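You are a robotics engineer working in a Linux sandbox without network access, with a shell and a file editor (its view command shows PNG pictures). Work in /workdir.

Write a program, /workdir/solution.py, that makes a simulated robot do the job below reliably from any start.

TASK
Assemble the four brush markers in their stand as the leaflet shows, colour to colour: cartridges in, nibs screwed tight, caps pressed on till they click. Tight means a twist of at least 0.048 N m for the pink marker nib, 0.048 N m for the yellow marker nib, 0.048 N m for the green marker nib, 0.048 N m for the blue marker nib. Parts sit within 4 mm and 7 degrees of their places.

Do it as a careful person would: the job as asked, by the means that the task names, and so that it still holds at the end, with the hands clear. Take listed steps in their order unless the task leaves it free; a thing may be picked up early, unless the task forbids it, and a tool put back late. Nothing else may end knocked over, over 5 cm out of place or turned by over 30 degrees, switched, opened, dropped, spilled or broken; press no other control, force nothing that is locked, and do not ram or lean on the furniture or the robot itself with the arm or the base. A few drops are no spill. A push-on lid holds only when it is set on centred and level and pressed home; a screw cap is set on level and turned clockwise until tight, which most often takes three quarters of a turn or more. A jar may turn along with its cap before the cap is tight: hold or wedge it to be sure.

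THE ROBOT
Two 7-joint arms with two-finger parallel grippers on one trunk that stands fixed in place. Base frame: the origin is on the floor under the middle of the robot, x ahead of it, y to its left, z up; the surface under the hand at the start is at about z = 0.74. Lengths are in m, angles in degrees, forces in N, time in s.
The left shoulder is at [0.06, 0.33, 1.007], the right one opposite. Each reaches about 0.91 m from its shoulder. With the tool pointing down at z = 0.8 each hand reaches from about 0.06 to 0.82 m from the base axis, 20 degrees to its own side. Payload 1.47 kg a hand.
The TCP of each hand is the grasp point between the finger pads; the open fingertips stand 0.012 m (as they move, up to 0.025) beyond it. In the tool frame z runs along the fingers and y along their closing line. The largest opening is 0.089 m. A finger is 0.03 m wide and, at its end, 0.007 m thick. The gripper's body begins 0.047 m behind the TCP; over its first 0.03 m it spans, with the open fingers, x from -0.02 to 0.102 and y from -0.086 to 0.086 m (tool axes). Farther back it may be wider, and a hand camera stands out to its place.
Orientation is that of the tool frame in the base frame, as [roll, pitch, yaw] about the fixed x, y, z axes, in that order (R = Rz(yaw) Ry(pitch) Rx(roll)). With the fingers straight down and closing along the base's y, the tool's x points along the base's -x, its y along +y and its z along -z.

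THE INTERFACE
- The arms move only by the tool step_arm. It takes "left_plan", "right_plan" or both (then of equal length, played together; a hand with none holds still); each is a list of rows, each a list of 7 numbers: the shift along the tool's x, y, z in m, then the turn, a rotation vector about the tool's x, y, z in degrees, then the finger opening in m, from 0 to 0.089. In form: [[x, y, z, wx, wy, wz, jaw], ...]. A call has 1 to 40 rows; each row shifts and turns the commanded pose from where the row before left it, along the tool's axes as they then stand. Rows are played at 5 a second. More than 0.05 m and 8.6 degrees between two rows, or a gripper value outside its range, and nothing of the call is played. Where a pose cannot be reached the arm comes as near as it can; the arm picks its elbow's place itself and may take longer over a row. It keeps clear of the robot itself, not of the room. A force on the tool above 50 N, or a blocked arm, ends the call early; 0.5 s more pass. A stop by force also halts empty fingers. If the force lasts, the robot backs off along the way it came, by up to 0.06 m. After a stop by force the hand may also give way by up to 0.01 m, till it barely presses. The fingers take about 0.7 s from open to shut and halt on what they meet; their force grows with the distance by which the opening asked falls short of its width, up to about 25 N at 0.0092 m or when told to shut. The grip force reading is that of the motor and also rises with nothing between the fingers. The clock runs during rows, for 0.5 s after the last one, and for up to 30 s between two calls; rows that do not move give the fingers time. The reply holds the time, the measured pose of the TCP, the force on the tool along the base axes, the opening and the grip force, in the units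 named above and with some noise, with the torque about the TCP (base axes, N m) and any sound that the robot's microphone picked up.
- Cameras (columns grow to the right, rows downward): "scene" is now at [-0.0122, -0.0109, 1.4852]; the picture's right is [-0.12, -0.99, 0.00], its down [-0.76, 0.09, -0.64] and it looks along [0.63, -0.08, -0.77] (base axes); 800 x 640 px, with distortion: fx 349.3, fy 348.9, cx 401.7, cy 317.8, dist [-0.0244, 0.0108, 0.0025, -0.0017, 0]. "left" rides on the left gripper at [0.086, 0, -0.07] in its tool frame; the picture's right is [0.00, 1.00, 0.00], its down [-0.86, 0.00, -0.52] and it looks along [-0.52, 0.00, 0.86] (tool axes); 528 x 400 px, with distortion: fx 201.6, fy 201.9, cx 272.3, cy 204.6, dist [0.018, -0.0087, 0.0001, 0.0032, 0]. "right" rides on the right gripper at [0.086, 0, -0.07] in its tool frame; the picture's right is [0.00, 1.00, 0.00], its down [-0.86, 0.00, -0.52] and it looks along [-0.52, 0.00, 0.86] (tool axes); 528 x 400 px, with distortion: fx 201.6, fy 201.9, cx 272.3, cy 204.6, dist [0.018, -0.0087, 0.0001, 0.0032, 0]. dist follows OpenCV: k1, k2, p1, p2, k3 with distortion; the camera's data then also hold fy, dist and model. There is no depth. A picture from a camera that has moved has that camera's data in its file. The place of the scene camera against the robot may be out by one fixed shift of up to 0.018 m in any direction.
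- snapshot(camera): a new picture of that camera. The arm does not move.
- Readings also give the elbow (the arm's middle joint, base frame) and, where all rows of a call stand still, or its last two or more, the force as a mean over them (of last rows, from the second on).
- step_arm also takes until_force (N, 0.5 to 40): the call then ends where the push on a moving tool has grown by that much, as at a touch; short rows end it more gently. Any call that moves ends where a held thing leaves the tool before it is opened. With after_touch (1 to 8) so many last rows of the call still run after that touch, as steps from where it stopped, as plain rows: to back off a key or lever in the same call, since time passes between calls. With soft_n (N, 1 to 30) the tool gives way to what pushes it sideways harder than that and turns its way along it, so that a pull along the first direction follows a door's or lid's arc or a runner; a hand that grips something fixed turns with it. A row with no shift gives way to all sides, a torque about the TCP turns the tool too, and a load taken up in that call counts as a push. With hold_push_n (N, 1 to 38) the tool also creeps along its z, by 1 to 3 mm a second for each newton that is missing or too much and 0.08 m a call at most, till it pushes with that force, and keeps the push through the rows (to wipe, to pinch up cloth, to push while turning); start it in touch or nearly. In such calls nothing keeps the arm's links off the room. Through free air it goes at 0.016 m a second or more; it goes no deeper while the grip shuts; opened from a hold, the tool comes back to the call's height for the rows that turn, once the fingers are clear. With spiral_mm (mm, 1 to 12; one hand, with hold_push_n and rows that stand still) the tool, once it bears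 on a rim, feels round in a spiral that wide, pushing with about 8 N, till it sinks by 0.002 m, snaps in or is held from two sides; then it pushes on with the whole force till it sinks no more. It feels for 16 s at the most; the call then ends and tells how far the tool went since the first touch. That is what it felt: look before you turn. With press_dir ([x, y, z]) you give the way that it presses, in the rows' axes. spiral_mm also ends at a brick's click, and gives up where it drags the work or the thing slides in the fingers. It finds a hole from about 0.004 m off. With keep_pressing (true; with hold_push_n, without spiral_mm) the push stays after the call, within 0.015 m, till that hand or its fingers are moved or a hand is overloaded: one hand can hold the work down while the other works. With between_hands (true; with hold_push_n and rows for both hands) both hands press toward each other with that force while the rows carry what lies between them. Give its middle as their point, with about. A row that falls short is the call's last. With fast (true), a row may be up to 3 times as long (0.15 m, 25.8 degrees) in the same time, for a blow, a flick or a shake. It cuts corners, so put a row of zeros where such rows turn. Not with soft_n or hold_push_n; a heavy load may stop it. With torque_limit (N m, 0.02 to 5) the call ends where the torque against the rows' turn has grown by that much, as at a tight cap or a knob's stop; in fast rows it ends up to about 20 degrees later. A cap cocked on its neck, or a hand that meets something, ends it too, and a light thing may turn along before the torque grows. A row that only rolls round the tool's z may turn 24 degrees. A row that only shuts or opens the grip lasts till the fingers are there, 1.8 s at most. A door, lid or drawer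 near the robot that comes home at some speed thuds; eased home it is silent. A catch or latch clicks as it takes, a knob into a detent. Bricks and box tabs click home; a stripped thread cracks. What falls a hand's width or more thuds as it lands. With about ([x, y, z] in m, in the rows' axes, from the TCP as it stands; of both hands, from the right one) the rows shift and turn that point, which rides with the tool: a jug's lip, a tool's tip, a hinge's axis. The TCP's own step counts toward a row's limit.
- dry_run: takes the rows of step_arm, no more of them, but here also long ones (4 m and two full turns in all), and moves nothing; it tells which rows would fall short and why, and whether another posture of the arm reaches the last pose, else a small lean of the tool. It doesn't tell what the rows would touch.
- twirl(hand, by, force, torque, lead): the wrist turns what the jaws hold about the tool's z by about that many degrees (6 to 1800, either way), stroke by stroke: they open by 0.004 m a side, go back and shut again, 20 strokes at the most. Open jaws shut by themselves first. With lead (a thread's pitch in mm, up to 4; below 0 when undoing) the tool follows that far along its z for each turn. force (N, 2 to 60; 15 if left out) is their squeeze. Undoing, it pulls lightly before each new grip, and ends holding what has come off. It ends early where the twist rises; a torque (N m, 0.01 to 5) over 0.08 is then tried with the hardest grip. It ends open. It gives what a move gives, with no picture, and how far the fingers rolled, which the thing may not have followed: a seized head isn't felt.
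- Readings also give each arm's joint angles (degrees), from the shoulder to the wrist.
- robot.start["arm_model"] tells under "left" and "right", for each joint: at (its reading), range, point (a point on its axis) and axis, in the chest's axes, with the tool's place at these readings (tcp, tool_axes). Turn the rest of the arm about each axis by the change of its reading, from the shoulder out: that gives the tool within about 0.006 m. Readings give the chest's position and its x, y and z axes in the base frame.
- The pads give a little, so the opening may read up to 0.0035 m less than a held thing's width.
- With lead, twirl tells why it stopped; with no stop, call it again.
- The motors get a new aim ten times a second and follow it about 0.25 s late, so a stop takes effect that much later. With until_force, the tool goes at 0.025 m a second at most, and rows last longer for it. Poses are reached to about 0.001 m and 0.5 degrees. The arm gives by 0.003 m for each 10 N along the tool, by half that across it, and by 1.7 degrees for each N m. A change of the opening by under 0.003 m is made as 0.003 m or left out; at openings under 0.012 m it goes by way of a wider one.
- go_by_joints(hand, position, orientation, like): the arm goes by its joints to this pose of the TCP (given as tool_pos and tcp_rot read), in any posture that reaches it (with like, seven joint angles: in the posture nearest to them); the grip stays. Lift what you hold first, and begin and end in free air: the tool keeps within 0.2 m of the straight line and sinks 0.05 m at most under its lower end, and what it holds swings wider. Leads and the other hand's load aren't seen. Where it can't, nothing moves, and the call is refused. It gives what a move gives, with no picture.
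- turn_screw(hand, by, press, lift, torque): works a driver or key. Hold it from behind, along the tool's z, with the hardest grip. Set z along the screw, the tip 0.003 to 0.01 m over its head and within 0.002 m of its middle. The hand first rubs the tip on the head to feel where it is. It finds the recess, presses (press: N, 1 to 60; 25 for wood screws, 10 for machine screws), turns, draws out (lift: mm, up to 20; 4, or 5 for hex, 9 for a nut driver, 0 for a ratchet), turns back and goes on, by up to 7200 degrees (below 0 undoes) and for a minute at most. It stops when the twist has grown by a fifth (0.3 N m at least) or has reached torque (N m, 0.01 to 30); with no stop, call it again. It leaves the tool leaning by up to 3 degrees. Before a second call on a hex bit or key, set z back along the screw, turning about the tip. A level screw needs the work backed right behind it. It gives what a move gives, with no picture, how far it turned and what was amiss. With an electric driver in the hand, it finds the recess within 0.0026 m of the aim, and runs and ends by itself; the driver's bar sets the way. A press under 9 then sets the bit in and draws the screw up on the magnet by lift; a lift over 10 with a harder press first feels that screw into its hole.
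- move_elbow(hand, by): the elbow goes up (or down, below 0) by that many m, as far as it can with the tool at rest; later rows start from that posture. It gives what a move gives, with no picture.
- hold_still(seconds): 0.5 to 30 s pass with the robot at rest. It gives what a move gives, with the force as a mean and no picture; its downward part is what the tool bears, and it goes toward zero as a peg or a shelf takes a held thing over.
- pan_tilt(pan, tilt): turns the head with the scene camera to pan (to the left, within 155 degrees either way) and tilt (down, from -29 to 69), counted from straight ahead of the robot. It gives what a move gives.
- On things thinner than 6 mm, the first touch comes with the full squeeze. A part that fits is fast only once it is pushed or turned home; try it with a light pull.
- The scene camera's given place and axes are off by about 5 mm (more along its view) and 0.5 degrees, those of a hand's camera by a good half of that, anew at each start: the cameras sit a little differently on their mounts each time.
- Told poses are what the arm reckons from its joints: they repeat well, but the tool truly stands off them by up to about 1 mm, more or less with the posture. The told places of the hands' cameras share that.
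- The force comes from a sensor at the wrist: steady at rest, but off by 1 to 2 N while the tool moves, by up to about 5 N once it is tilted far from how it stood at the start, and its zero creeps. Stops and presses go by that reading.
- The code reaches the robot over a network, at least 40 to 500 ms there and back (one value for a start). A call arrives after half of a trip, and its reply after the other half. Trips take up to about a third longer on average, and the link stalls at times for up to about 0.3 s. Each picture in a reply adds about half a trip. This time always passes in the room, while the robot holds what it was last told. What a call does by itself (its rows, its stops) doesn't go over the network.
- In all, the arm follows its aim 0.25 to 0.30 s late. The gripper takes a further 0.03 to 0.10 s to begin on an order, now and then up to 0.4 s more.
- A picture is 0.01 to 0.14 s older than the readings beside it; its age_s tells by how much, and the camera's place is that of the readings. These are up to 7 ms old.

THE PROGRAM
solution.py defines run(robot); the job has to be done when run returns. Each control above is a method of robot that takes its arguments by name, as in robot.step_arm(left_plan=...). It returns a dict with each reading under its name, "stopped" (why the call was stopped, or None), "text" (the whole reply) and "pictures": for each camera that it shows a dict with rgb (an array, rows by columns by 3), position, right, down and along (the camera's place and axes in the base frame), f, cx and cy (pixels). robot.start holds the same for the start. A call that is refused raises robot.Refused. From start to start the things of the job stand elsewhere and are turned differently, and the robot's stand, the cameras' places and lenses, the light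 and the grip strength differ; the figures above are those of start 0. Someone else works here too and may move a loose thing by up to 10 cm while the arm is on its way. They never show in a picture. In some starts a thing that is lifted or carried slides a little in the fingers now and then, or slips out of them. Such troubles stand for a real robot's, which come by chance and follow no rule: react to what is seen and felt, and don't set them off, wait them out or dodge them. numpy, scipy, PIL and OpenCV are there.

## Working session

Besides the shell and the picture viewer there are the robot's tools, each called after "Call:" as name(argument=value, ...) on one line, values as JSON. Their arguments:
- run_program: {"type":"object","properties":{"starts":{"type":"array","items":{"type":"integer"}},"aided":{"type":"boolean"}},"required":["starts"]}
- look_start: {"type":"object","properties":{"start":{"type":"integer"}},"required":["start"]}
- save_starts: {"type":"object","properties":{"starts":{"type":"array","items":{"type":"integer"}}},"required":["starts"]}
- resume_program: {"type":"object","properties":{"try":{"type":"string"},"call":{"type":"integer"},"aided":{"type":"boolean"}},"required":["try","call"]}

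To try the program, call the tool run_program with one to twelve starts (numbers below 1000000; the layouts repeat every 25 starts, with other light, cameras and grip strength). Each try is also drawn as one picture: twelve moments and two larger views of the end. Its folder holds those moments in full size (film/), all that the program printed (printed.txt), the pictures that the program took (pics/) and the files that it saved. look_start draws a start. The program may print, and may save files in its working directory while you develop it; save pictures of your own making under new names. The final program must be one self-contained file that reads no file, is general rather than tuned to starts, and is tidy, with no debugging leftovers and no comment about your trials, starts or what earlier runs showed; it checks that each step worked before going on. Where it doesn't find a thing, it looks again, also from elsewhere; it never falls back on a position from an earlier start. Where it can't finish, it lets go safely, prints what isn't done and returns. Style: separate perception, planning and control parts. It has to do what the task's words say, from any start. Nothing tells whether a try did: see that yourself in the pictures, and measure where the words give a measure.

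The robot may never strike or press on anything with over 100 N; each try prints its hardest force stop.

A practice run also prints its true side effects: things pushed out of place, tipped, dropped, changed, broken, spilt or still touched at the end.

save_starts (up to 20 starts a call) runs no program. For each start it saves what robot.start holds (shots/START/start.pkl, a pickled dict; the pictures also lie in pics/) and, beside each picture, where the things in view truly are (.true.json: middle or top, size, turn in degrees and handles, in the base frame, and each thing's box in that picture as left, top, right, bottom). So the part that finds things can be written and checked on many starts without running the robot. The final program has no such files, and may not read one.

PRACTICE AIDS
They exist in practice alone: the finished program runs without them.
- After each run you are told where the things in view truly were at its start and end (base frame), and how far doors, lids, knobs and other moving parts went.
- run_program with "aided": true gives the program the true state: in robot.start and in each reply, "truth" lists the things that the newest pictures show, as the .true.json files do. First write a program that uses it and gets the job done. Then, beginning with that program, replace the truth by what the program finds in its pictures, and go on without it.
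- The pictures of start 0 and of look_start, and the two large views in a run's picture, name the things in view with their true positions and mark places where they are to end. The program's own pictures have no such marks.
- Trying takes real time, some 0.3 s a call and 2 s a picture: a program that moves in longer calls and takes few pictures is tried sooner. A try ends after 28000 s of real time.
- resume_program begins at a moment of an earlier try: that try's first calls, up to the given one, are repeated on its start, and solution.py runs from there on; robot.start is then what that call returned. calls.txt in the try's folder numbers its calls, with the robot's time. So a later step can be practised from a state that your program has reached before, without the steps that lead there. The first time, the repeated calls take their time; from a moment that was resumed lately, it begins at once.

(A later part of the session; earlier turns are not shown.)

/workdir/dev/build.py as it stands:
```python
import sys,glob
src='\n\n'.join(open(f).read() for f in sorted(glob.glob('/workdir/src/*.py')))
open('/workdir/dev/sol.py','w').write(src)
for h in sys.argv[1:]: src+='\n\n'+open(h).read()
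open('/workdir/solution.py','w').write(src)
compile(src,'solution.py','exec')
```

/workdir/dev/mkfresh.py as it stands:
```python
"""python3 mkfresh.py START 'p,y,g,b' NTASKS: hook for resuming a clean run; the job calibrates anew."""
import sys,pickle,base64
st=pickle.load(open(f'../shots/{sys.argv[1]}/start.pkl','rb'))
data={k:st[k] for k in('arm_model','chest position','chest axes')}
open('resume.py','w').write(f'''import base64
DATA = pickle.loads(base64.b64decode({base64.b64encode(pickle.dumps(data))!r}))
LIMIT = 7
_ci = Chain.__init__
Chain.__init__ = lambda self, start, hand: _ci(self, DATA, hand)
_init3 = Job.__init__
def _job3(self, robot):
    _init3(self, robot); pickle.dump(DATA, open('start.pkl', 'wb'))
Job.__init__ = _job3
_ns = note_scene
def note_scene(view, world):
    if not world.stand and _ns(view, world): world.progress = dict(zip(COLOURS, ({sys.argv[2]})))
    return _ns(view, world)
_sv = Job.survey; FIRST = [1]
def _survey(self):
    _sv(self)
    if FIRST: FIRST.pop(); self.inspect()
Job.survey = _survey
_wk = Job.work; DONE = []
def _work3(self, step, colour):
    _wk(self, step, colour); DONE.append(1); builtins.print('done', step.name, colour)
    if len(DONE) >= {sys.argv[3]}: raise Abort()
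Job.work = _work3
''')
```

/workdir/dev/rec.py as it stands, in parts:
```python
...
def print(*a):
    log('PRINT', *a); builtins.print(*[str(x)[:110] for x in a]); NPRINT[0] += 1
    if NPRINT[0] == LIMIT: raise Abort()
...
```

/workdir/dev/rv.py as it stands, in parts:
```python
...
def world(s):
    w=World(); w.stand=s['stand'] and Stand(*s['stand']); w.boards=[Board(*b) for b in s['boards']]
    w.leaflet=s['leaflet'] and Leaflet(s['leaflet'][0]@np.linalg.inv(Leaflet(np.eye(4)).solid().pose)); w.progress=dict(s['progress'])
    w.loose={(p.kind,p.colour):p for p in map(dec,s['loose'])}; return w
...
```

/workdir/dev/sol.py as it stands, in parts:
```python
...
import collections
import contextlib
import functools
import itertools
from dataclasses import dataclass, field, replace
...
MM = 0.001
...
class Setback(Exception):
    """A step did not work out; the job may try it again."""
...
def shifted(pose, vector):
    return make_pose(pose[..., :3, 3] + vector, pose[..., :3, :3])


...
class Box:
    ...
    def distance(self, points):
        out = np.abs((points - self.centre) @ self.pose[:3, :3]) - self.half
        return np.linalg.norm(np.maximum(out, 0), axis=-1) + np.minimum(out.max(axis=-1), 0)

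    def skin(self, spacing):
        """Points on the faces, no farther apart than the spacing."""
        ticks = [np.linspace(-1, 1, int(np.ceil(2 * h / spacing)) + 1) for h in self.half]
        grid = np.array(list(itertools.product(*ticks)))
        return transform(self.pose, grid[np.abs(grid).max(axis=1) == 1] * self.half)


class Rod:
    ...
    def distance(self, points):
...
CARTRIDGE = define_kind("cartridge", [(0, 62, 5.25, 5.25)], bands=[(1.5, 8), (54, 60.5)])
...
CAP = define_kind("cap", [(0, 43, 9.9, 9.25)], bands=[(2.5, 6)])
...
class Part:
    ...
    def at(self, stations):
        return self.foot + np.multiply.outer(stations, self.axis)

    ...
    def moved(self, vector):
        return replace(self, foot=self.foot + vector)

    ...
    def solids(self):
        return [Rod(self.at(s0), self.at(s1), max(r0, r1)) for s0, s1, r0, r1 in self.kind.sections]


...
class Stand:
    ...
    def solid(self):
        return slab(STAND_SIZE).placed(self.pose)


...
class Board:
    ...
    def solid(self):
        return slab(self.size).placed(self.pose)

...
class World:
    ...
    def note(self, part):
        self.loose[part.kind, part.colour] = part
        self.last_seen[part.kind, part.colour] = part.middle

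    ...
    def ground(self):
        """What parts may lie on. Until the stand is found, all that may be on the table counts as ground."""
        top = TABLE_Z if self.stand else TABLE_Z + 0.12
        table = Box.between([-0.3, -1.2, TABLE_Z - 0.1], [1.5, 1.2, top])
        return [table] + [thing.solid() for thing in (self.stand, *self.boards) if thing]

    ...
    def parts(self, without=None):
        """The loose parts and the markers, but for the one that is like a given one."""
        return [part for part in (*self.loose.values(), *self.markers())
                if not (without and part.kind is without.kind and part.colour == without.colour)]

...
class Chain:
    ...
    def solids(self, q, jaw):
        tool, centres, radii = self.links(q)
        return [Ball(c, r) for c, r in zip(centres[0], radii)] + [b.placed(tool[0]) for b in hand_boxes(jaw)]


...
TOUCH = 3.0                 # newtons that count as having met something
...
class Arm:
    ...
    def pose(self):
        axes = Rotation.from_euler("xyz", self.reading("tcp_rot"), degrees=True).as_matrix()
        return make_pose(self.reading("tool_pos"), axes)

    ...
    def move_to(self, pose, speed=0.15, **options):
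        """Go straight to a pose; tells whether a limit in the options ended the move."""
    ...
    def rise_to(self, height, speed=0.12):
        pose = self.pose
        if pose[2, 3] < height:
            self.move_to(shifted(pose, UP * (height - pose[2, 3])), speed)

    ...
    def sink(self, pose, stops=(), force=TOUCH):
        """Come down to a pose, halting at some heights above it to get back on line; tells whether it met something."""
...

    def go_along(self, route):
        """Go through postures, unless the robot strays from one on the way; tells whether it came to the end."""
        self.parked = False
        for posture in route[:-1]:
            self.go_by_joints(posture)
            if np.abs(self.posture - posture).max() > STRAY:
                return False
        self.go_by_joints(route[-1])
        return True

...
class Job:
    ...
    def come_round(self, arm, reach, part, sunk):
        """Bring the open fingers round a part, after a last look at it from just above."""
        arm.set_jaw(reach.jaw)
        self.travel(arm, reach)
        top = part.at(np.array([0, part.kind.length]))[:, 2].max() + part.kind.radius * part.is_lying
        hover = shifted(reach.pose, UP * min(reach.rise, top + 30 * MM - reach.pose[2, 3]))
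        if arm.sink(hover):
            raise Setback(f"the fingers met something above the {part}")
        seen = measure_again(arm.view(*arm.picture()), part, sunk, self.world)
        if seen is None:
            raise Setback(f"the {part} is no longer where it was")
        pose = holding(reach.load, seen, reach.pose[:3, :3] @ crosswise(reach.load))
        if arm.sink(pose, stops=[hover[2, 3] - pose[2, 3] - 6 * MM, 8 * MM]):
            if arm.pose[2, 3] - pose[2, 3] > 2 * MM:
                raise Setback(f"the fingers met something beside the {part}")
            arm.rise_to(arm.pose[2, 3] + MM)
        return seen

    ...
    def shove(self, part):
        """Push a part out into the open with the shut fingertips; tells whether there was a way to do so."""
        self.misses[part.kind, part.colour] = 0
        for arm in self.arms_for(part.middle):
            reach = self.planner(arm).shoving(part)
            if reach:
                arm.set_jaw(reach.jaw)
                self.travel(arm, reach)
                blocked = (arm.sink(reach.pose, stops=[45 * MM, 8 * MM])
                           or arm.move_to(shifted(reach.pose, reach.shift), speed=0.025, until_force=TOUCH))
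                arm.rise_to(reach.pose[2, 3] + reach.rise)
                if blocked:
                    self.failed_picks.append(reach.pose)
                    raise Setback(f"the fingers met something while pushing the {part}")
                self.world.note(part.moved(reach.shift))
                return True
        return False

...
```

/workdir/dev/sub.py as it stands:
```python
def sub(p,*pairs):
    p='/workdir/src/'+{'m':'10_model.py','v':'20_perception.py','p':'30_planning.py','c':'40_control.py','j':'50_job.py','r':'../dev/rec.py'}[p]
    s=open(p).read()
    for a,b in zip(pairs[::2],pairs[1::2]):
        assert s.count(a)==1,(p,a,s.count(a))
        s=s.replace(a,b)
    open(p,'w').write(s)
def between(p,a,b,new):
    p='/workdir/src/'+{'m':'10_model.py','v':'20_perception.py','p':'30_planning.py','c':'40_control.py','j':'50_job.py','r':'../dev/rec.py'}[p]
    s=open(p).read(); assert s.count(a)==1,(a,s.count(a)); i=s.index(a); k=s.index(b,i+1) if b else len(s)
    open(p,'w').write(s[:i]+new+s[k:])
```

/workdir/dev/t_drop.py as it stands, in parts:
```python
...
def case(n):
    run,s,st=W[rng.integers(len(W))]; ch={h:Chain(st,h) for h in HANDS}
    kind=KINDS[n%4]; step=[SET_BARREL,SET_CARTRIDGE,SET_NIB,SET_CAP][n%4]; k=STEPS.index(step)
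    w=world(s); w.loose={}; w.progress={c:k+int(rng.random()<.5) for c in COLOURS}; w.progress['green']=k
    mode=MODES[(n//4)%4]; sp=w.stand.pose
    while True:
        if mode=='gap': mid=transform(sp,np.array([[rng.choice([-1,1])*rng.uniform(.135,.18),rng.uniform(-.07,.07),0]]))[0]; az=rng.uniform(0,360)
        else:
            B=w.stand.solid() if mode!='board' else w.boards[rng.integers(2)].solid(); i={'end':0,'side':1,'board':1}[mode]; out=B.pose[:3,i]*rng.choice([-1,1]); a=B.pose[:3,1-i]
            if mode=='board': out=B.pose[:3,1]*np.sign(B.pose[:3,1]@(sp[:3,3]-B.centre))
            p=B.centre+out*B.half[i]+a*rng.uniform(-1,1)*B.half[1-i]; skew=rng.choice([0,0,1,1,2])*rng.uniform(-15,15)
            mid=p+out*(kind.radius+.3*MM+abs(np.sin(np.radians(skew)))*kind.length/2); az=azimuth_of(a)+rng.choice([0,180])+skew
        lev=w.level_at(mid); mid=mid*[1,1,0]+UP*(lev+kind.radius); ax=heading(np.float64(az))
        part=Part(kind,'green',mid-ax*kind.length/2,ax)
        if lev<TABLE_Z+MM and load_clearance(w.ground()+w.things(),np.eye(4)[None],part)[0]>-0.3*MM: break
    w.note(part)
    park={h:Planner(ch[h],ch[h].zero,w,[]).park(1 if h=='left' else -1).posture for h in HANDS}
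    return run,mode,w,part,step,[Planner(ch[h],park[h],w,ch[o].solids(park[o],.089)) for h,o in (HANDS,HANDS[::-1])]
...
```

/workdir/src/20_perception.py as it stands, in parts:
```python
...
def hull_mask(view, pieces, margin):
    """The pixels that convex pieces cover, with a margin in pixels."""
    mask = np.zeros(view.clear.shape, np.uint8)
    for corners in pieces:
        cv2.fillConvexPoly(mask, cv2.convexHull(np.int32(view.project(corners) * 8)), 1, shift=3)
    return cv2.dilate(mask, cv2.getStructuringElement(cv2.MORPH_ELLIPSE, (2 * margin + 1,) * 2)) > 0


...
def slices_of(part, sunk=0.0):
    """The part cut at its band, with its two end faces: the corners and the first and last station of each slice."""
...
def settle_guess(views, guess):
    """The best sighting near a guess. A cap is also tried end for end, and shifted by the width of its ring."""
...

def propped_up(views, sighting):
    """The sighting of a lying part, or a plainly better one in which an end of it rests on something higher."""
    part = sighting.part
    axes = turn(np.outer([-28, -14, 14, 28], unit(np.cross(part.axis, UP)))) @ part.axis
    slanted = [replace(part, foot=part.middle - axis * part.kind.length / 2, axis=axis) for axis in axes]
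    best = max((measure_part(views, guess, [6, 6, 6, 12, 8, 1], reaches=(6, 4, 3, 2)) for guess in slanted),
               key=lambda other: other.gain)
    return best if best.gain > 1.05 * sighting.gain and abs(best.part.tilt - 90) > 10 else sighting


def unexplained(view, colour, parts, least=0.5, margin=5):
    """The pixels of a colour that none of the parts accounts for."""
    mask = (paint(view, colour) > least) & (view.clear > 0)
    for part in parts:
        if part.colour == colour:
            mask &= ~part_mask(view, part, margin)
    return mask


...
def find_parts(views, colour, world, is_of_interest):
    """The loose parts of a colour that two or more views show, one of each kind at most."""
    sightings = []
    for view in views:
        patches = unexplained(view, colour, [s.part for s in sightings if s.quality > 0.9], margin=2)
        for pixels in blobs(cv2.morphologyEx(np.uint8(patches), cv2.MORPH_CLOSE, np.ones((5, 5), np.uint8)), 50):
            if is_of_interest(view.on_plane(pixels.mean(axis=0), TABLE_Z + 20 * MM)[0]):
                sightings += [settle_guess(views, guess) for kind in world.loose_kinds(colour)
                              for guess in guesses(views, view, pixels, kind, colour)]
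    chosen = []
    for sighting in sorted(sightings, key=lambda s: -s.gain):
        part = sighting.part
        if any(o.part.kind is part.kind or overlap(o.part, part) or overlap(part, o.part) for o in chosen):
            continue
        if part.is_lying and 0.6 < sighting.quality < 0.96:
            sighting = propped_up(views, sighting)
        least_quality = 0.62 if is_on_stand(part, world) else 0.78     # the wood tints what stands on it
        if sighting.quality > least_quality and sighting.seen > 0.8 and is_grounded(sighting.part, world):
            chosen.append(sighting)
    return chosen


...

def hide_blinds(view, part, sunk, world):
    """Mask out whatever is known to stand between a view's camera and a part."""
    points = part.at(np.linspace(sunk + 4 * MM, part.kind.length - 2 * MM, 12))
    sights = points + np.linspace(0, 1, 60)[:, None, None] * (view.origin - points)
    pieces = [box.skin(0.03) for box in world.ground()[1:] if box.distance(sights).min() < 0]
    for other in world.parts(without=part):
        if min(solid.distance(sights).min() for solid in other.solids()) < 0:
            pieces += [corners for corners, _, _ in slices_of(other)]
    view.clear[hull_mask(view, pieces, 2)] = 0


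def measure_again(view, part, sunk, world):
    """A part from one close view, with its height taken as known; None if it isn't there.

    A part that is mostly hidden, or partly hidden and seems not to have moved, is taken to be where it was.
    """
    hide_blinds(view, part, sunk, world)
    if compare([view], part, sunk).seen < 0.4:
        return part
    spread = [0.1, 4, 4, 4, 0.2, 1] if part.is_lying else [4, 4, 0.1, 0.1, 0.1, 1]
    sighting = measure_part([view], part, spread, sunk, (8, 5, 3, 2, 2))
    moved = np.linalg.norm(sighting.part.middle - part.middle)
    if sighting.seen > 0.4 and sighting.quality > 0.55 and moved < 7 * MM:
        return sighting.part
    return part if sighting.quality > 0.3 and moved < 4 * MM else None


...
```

```bash
cd /workdir; grep -n "^[>=P]" runs/037_start403/log.txt | grep -v "steps_seen\|measure_stand" | cut -c1-170 | sed -n 4,44p; grep -A12 "= shoving <" runs/037_start403/log.txt | head -13 | cut -c1-170
```

```text
22:> calibrate  left
33:> inspect 
50:> add_part  cartridge in yellow
51:> look_for  cartridge yellow [ 611.5 -328.2  761.5]  0
59:= note_parts [<yellow nib [ 615.1 -338.6  759. ] tilt 89.5 az -101 err [0.1 0.4 0. ]>, <yellow cap [ 543.1 -308.5  759.2] tilt 89.3 az 162 err [0.1 0.5 0.2]>, <green n
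60:> look_for  cartridge yellow [611.7 -83.3 790.5]  0
69:= note_parts [] 0.4s
70:> look_for  cartridge yellow [614.2  89.8 752.5] False 0
81:= note_parts [<yellow cartridge [619.1  84.2 745.4] tilt 90.2 az 8 err [-0.9 -0.8  0.4]>] 1.1s
82:= fetching None 0.4s
85:= fetching None 0.4s
86:> make_handy  <yellow cartridge [619.1  84.2 745.4] tilt 90.2 az 8 err [-0.9 -0.8  0.4]>
87:= clearing None 0.7s
88:= clearing None 0.7s
89:> shove  <yellow cartridge [619.1  84.2 745.4] tilt 90.2 az 8 err [-0.9 -0.8  0.4]>
90:= shoving <reach cost 4.4 tilt 0 xaz 88 jaw 0 q [ 21  48   0  80   0  52 109] > 1.2s
100:PRINT Setback at 'cartridge in', yellow: the fingers met something while pushing the yellow cartridge.
101:> withdraw  0.0
107:> survey 
110:> inspect 
125:> add_part  cartridge in yellow
126:> look_for  cartridge yellow [613.8  90.2 752.5] False 0
139:= note_parts [<yellow cartridge [618.9  84.3 745.5] tilt 90.4 az 7 err [-1.1 -0.7  0.5]>] 1.1s
140:= fetching None 0.4s
143:= fetching None 0.4s
144:> make_handy  <yellow cartridge [618.9  84.3 745.5] tilt 90.4 az 7 err [-1.1 -0.7  0.5]>
145:= clearing None 0.7s
146:= clearing None 0.7s
147:> shove  <yellow cartridge [618.9  84.3 745.5] tilt 90.4 az 7 err [-1.1 -0.7  0.5]>
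148:= shoving <reach cost 4.7 tilt 0 xaz 92 jaw 0 q [ 21  47   0  81   0  51 113] > 1.5s
158:> look_for  cartridge yellow [484.   78.8 745.5] False 0
169:= note_parts [<yellow cartridge [491.3  67.4 745.8] tilt 91.1 az 14 err [-7.7 -1.6  0.8]>] 1.3s
170:= fetching <reach cost 2.5 tilt 3 xaz 14 jaw 24 q [-16  41  49 112 -39  48  68] th 88 contact 24 foot [-52.   0.  23.]> 0.8s
171:> pick  left <yellow cartridge [491.3  67.4 745.8] tilt 91.1 az 14 err [-7.7 -1.6  0.8]>
180:= measure_again <yellow cartridge [497.3  68.3 745.7] tilt 91.1 az 14 err [-1.7 -0.7  0.7]> 0.0s
189:> take_aim  left cartridge in
199:= load err(tool) [-2.   0.1  0.2] tilt 0 true 179
200:= measure_aim [625.1 -23.1 835. ] 0.0s
208:> withdraw 
214:PRINT Not done: pink: nib set on; pink: nib screwed tight; pink: cap set on; pink: cap pressed home; yellow: cartridge in; yellow: nib set on; yellow: nib screwed tig
= shoving <reach cost 4.4 tilt 0 xaz 88 jaw 0 q [ 21  48   0  80   0  52 109] > 1.2s
  #65  508.5 st l n1 [ 330.1  519.9 1029.7] q [-14 -40 -18 142 -11  67  -5] F [0.0, 0.5, 0.2] T [-0.1, 0.03, -0.02] w 0.0   
  #66  510.2 go l n0 [ 483.3  459.4 1042.8] q [ -3 -13 -11 120  -7  66  32] F [-0.3, 0.2, 0.3] T [-0.05, -0.02, 0.0] w 0.0 dq 1  
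  #67  511.9 go l n0 [618.  304.2 984.9] q [10 14 -6 98 -4 65 71] F [-0.5, 0.2, 0.0] T [-0.04, -0.04, -0.02] w 0.0 dq 0  
  #68  513.5 go l n0 [662.7  94.1 866.2] q [ 24  40  -3  76   2  64 108] F [-0.4, 0.3, 0.3] T [-0.05, -0.05, 0.0] w 0.0 dq 3  
  #69  516.6 st l n12f [660.4  94.5 810.3] q [ 22  44  -1  80   1  56 108] F [-0.4, 0.1, 0.0] T [-0.02, -0.05, 0.0] w 0.0   
  #70  518.8 st l n8f [662.5  93.8 775. ] q [ 22  47  -1  80   1  53 108] F [0.0, 0.1, 0.4] T [-0.02, 0.01, 0.01] w 0.0   
  #71  520.2 st l n2f [662.3  94.7 766. ] q [ 22  48  -1  80   1  52 108] F [-0.2, 0.4, 0.6] T [-0.05, -0.03, 0.01] w 0.0  stopped in row 2 (left hand): TOUCH;e row's l 
  #72  521.1 st l n1f [662.   93.6 766.2] q [ 22  48  -1  80   1  52 108] F [-0.1, 0.3, 0.6] T [-0.04, -0.01, 0.0] w 0.0   
  #73  522.7 st l n5 [661.4  94.  866.1] q [ 22  40  -1  77   1  63 108] F [-0.2, 0.1, 0.2] T [-0.01, -0.01, 0.01] w 0.0   
PRINT Setback at 'cartridge in', yellow: the fingers met something while pushing the yellow cartridge.
> withdraw  0.0
  #74  523.8 st l n1 [661.6  94.  865.3] q [ 22  40  -1  77   1  63 108] F [-0.1, 0.1, 0.6] T [-0.03, -0.02, 0.0] w 0.0101   
```

```bash
cd /workdir/dev; python3 - <<'EOF'
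from sub import sub, between
sub('c','''    def go_along(self, route):''','''    def settle(self, pose, stops):
        """Come down to a pose that is close to the ground, and back off from a touch; tells whether it got there."""
        touched = self.sink(pose, stops)
        arrived = self.pose[2, 3] - pose[2, 3] < 2 * MM
        if touched:
            self.rise_to(self.pose[2, 3] + MM)
        return arrived or not touched

    def go_along(self, route):''')
sub('j','''        if arm.sink(pose, stops=[hover[2, 3] - pose[2, 3] - 6 * MM, 8 * MM]):
            if arm.pose[2, 3] - pose[2, 3] > 2 * MM:
                raise Setback(f"the fingers met something beside the {part}")
            arm.rise_to(arm.pose[2, 3] + MM)
''','''        if not arm.settle(pose, stops=[hover[2, 3] - pose[2, 3] - 6 * MM, 8 * MM]):
            raise Setback(f"the fingers met something beside the {part}")
''','''                blocked = (arm.sink(reach.pose, stops=[45 * MM, 8 * MM])
                           or arm.move_to(shifted(reach.pose, reach.shift), speed=0.025, until_force=TOUCH))
                arm.rise_to(reach.pose[2, 3] + reach.rise)
                if blocked:
                    self.failed_picks.append(reach.pose)
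                    raise Setback(f"the fingers met something while pushing the {part}")
                self.world.note(part.moved(reach.shift))
                return True
''','''                blocked = (not arm.settle(reach.pose, stops=[45 * MM, 8 * MM])
                           or arm.move_to(shifted(arm.pose, reach.shift), speed=0.025, until_force=TOUCH))
                self.world.note(part.moved((arm.pose - reach.pose)[:3, 3] * [1, 1, 0]))
                arm.rise_to(reach.pose[2, 3] + reach.rise)
                if blocked:
                    self.failed_picks.append(reach.pose)
                    raise Setback(f"the fingers met something while pushing the {part}")
                return True
''')
EOF
python3 build.py; cp sol.py sol_old.py; cd ../runs; grep -h "= note_parts" 03[2-7]*/log.txt 02[6-9]*/log.txt 03[01]*/log.txt | grep -o "<[a-z]* \(cartridge\|barrel\) [^>]*>" | python3 -c "
import sys,re,numpy as np
E={}
for l in sys.stdin:
    m=re.search(r'<\w+ (\w+) .* tilt ([\d.]+) az (-?\d+) err \[(.*)\]',l)
    if m and 45<float(m[2])<135:
        e=np.array(m[4].split(),float); a=np.radians(float(m[3])); E.setdefault(m[1],[]).append(round(abs(e[0]*np.cos(a)+e[1]*np.sin(a)),1))
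for k,v in E.items(): print(k,len(v),sorted(map(float,v))[-14:])"
```

```text
cartridge 31 [1.0, 1.1, 1.1, 1.1, 1.1, 1.2, 1.2, 1.2, 1.2, 1.2, 1.2, 3.0, 7.2, 7.9]
barrel 30 [0.5, 0.5, 0.6, 0.7, 0.7, 0.7, 1.0, 1.0, 1.0, 1.8, 2.0, 2.2, 2.2, 2.3]
```

```bash
cd /workdir/dev; python3 - <<'EOF'
from sub import sub, between
sub('v','''    """The best sighting near a guess. A cap is also tried end for end, and shifted by the width of its ring."""''','''    """The best sighting near a guess.

    A ring near an end can pass for that end, so such a part is also tried end for end and shifted along itself.
    """''','''    if guess.kind is not CAP or first.quality < 0.6:
''','''    if first.quality < 0.6 or not (guess.kind is CAP or (guess.kind is CARTRIDGE and guess.is_lying)):
''','for shift in np.arange(-6, 7, 2) * MM for depth','for shift in np.arange(-8, 9, 2) * MM for depth')
EOF
python3 build.py; grep -l "cartridge \[[^]]*\] tilt \(8\|9\)[0-9]\." ../runs/03[2-7]*/log.txt ../runs/02[6-9]*/log.txt ../runs/03[01]*/log.txt | cut -d/ -f3 | tr '\n' ' '; (timeout 575 python3 t_reg.py look_for 037_start403 032_start321 032_start323 032_start301 > /tmp/b1.txt 2>&1 & timeout 575 python3 t_reg.py look_for 032_start313 032_start332 032_start335 032_start320 > /tmp/b2.txt 2>&1; wait); echo; sed 's/np.float64//g' /tmp/b1.txt /tmp/b2.txt; python3 mkfresh.py 407 2,2,1,1 1; python3 build.py rec.py resume.py
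```

```text
032_start301 032_start313 032_start321 032_start323 032_start332 032_start335 037_start403 026_start303 026_start317 030_start317 
037_start403 19 yellow cartridge old,new [(7.9), (1.2)]
Counter({'n': 142, 'diff': 1, 'spots on stand': np.int64(0)})
032_start320 138 yellow cap old,new [(3.4), (9.6)]
Counter({'n': 165, 'spots on stand': np.int64(4), 'diff': 1})
```

Call:
resume_program(try="034_start407", call=350, aided=true)

```text
start 407: the program ran to its end; ended at 825 s after 156 calls; force stops 0; side effects: none; picture: runs/038_start407/film.png
truly, at the start (base frame, m): marker stand middle [0.582, -0.122, 0.759], turned -81.0 degrees; pink marker barrel middle [0.658, 0.235, 0.785], turned -90.0 degrees; pink ink cartridge middle [0.543, 0.175, 0.775], turned -90.0 degrees; yellow marker barrel middle [0.658, 0.115, 0.785], turned -90.0 degrees; yellow ink cartridge middle [0.543, 0.235, 0.775], turned -90.0 degrees; green marker barrel middle [0.658, 0.295, 0.785], turned -90.0 degrees; green ink cartridge middle [0.543, 0.115, 0.775], turned -90.0 degrees; blue marker barrel middle [0.658, 0.175, 0.785], turned -90.0 degrees; blue ink cartridge middle [0.543, 0.295, 0.775], turned -90.0 degrees; pink marker nib middle [0.652, -0.478, 0.759], turned 149.0 degrees; pink marker cap middle [0.55, -0.417, 0.759], turned -148.0 degrees; yellow marker nib middle [0.652, -0.367, 0.759], turned 78.0 degrees; yellow marker cap middle [0.655, -0.552, 0.759], turned -130.0 degrees; green marker nib middle [0.59, -0.49, 0.759], turned 106.0 degrees; green marker cap middle [0.641, -0.436, 0.759], turned -119.0 degrees; blue marker nib middle [0.532, -0.359, 0.759], turned -149.0 degrees
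truly, at the end (base frame, m): marker stand middle [0.582, -0.122, 0.759], turned -81.0 degrees; pink marker barrel middle [0.575, -0.026, 0.793], turned -121.0 degrees; pink ink cartridge middle [0.575, -0.027, 0.819], turned -155.0 degrees; yellow marker barrel middle [0.585, -0.089, 0.793], turned -124.0 degrees; yellow ink cartridge middle [0.585, -0.089, 0.819], turned 170.0 degrees; green marker barrel middle [0.595, -0.153, 0.793], turned -64.0 degrees; green ink cartridge middle [0.595, -0.152, 0.819], turned -53.0 degrees; blue marker barrel middle [0.605, -0.216, 0.793], turned -145.0 degrees; blue ink cartridge middle [0.543, 0.295, 0.775], turned -90.0 degrees; pink marker nib middle [0.652, -0.478, 0.759], turned 149.0 degrees; pink marker cap middle [0.55, -0.417, 0.759], turned -148.0 degrees; yellow marker nib middle [0.652, -0.367, 0.759], turned 78.0 degrees; yellow marker cap middle [0.656, -0.553, 0.759], turned -130.0 degrees; green marker nib middle [0.59, -0.49, 0.759], turned 106.0 degrees; green marker cap middle [0.641, -0.436, 0.759], turned -119.0 degrees; blue marker nib middle [0.532, -0.359, 0.759], turned -149.0 degrees
Setback at 'cartridge in', green: the fingers met something beside the green cartridge.
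done cartridge in green
Not done: pink: nib set on; pink: nib screwed tight; pink: cap set on; pink: cap pressed home; yellow: nib set
```

```bash
cd /workdir/dev; grep -n "^[>=P]" ../runs/038_start407/log.txt | grep -v "steps_seen\|measure_stand\|calibrate\|survey\|inspect" | cut -c1-175 | sed -n 2,24p; grep -B5 "PRINT Setback" ../runs/038_start407/log.txt | cut -c1-130; python3 - <<'EOF'
from sub import sub, between
between('v','def hide_blinds(view, part, sunk, world):','def measure_again(','')
sub('v','''def propped_up(views, sighting):''','''def without_blinds(view, part, sunk, world):
    """A view in which whatever is known to stand between its camera and a part is masked out."""
    points = part.at(np.linspace(sunk + 4 * MM, part.kind.length - 2 * MM, 12))
    sights = points + np.linspace(0, 1, 60)[:, None, None] * (view.origin - points)
    pieces = [box.skin(0.03) for box in world.ground()[1:] if box.distance(sights).min() < 0]
    for other in world.parts(without=part):
        if min(solid.distance(sights).min() for solid in other.solids()) < 0:
            pieces += [corners for corners, _, _ in slices_of(other)]
    if pieces:
        view = copy.copy(view)
        view.clear = view.clear * ~hull_mask(view, pieces, 2)
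    return view


def measured_with_care(views, sighting, world):
    """The sighting of a lying part, bettered where it is partly hidden or has an end on something higher."""
    open_views = [without_blinds(view, sighting.part, 0.0, world) for view in views]
    if open_views != views and (again := settle_guess(open_views, sighting.part)).seen > 0.5:
        views, sighting = open_views, replace(again, seen=sighting.seen)
    return replace(propped_up(views, sighting), seen=sighting.seen) if sighting.quality < 0.96 else sighting


def propped_up(views, sighting):''',
'''        if part.is_lying and 0.6 < sighting.quality < 0.96:
            sighting = propped_up(views, sighting)
''','''        if part.is_lying and sighting.quality > 0.6:
            sighting = measured_with_care(views, sighting, world)
''','''    hide_blinds(view, part, sunk, world)
''','''    view = without_blinds(view, part, sunk, world)
''')
sub('m','import contextlib\n','import contextlib\nimport copy\n')
# define propped_up before its user
s=open('../src/20_perception.py').read()
i=s.index('def measured_with_care'); j=s.index('def propped_up'); k=s.index('def unexplained')
open('../src/20_perception.py','w').write(s[:i]+s[j:k]+s[i:j]+s[k:])
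EOF
python3 build.py; (timeout 575 python3 t_reg.py look_for 037_start403 038_start407 032_start321 032_start323 032_start301 032_start334 > /tmp/b1.txt 2>&1 & timeout 575 python3 t_reg.py look_for 032_start313 032_start332 032_start335 032_start320 032_start322 > /tmp/b2.txt 2>&1; wait); echo; sed 's/np.float64//g' /tmp/b1.txt /tmp/b2.txt
```

```text
48:> add_part  cartridge in green
49:> look_for  cartridge green [ 635.6 -443.2  761.5]  0
58:= note_parts [<pink nib [ 651.7 -478.9  759.8] tilt 88.0 az 59 err [-0.3 -0.9  0.8]>, <pink cap [ 549.3 -418.9  759.1] tilt 89.5 az 122 err [-0.7 -1.9  0.1]>, <yellow nib [
59:> look_for  cartridge green [529.5  39.8 752.5] False 0
68:= note_parts [<green cartridge [543.7  42.7 746.1] tilt 88.5 az -86 err [ 0.7 -1.3  1.1]>] 0.8s
69:= fetching <reach cost 3.4 tilt 0 xaz -86 jaw 24 q [ 73  52 -48  93  46  56  95] th 88 contact 24 foot [-52.   0.  23.]> 2.0s
70:> pick  right <green cartridge [543.7  42.7 746.1] tilt 88.5 az -86 err [ 0.7 -1.3  1.1]>
79:= measure_again <green cartridge [544.7  35.8 746.2] tilt 88.5 az -87 err [ 1.7 -8.2  1.2]> 0.0s
83:PRINT Setback at 'cartridge in', green: the fingers met something beside the green cartridge.
84:> withdraw  0.0
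108:> add_part  cartridge in green
109:> look_for  cartridge green [532.7  41.7 752.5] False 0
117:= note_parts [<green cartridge [544.   42.6 745.3] tilt 90.1 az 94 err [ 1.  -1.4  0.3]>] 0.8s
118:= fetching None 2.7s
121:= fetching None 2.8s
122:> make_handy  <green cartridge [544.   42.6 745.3] tilt 90.1 az 94 err [ 1.  -1.4  0.3]>
123:= clearing <reach cost 0.9 tilt 0 xaz 94 jaw 24 q [ 32  35   0 103   0  42 126] th 90 contact 26 foot [-12.   0.  21.]> 0.5s
124:> pick  left <green cartridge [544.   42.6 745.3] tilt 90.1 az 94 err [ 1.  -1.4  0.3]>
133:= measure_again <green cartridge [543.5  42.6 745.3] tilt 90.1 az 95 err [ 0.5 -1.4  0.3]> 0.0s
142:> lay_down  left
149:> look_for  cartridge green [464.9 -69.9 744.9] False 0
160:= note_parts [<green cartridge [465.9 -70.1 745.3] tilt 90.1 az -124 err [ 0.9 -1.1  0.3]>] 0.9s
161:= fetching <reach cost 3.5 tilt 2 xaz -124 jaw 24 q [ 63  21 -30 131  23  30 139] th 88 contact 24 foot [-52.   0.  23.]> 2.5s
   shot 12 right pick
= measure_again <green cartridge [544.7  35.8 746.2] tilt 88.5 az -87 err [ 1.7 -8.2  1.2]> 0.0s
  #60  659.4 st r n2f [545.1  18.6 779.8] q [ 73  50 -47  94  43  56  96] F [0.3, 0.0, 0.2] T [0.03, 0.05, -0.01] w 0.024  stopped
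  #61  660.9 st r n3f [545.7  18.7 779.5] q [ 72  50 -47  94  43  56  96] F [0.4, 0.3, 0.1] T [0.08, 0.1, 0.0] w 0.024  stopped in
  #62  661.9 st r n1 [545.3  18.6 780.5] q [ 73  49 -48  94  43  56  96] F [0.2, 2.3, 0.0] T [0.05, 0.09, 0.02] w 0.024   
PRINT Setback at 'cartridge in', green: the fingers met something beside the green cartridge.

037_start403 19 yellow cartridge old,new [(7.9), (1.2)]
038_start407 10 green cartridge old,new [(8.5), (1.8)]
032_start301 117 blue cap old,new [None, (2.5)]
Counter({'n': 200, 'diff': 3, 'spots on stand': np.int64(0)})
032_start320 138 yellow cap old,new [(3.4), (2.2)]
032_start322 70 pink cap old,new [(1.0), (1.9)]
Counter({'n': 206, 'spots on stand': np.int64(4), 'diff': 2})
```

```bash
cd /workdir; ls; ls dev runs | head -150; wc -l src/*.py; md5sum solution.py
```

```text
dev
pics
runs
shots
solution.py
src
start0
dev:
ba.py
base.py
build.py
c1.py
c2.py
cam.py
caps.pkl
data.py
dd.py
dd2.py
dd3.py
dq.py
e1.py
e10.py
e2.py
e3.py
e4.py
e5.py
e6.py
e7.py
e8.py
e9.py
fing.py
goes.py
goes2.py
good_022.py
good_023.py
good_024.py
inject.py
kin.py
ld.py
list.py
loads.py
m.png
m2.png
mkfresh.py
mkresume.py
mont.py
moved.py
o1.py
o2.py
o3.py
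o4.py
o5.py
pl.py
r1.txt
r2.txt
rec.py
resume.py
rv.py
sol.py
sol_old.py
src_024
src_025
src_031
src_033
st.py
st0.py
sub.py
survey.py
t.py
t2.py
t_again.py
t_board.py
t_cap.py
t_drop.py
t_empty.py
t_leaf.py
t_leaf2.py
t_prop.py
t_reg.py
t_ring.py
t_route.py
t_stand.py
t_top.py
t_top2.py
tp.py
ts.py
v1.py
v2.py
v3.py
vis.py
worlds.pkl

runs:
003_start0
004_start0
005_start0
006_start0
007_start0
008_start0
009_start0
010_start0
011_start0
012_start1
012_start17
012_start6
013_start10
013_start11
013_start12
013_start15
013_start20
013_start21
013_start4
013_start8
014_start0
014_start2
015_start0
015_start2
016_start3
016_start5
016_start7
016_start9
017_start13
017_start14
017_start16
017_start18
017_start19
017_start22
018_start0
019_start14
020_start14
021_start14
022_start1
022_start12
022_start14
022_start23
022_start24
022_start8
023_start28
023_start29
023_start30
023_start31
023_start32
023_start34
023_start35
023_start36
023_start40
023_start42
023_start45
023_start46
024_start100
024_start102
024_start105
024_start106
024_start111
024_start113
024_start116
024_start117
   439 src/10_model.py
   810 src/20_perception.py
   561 src/30_planning.py
   213 src/40_control.py
   495 src/50_job.py
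  2518 total
93220bb4328fb53c45e44658333fa2f0  solution.py
```

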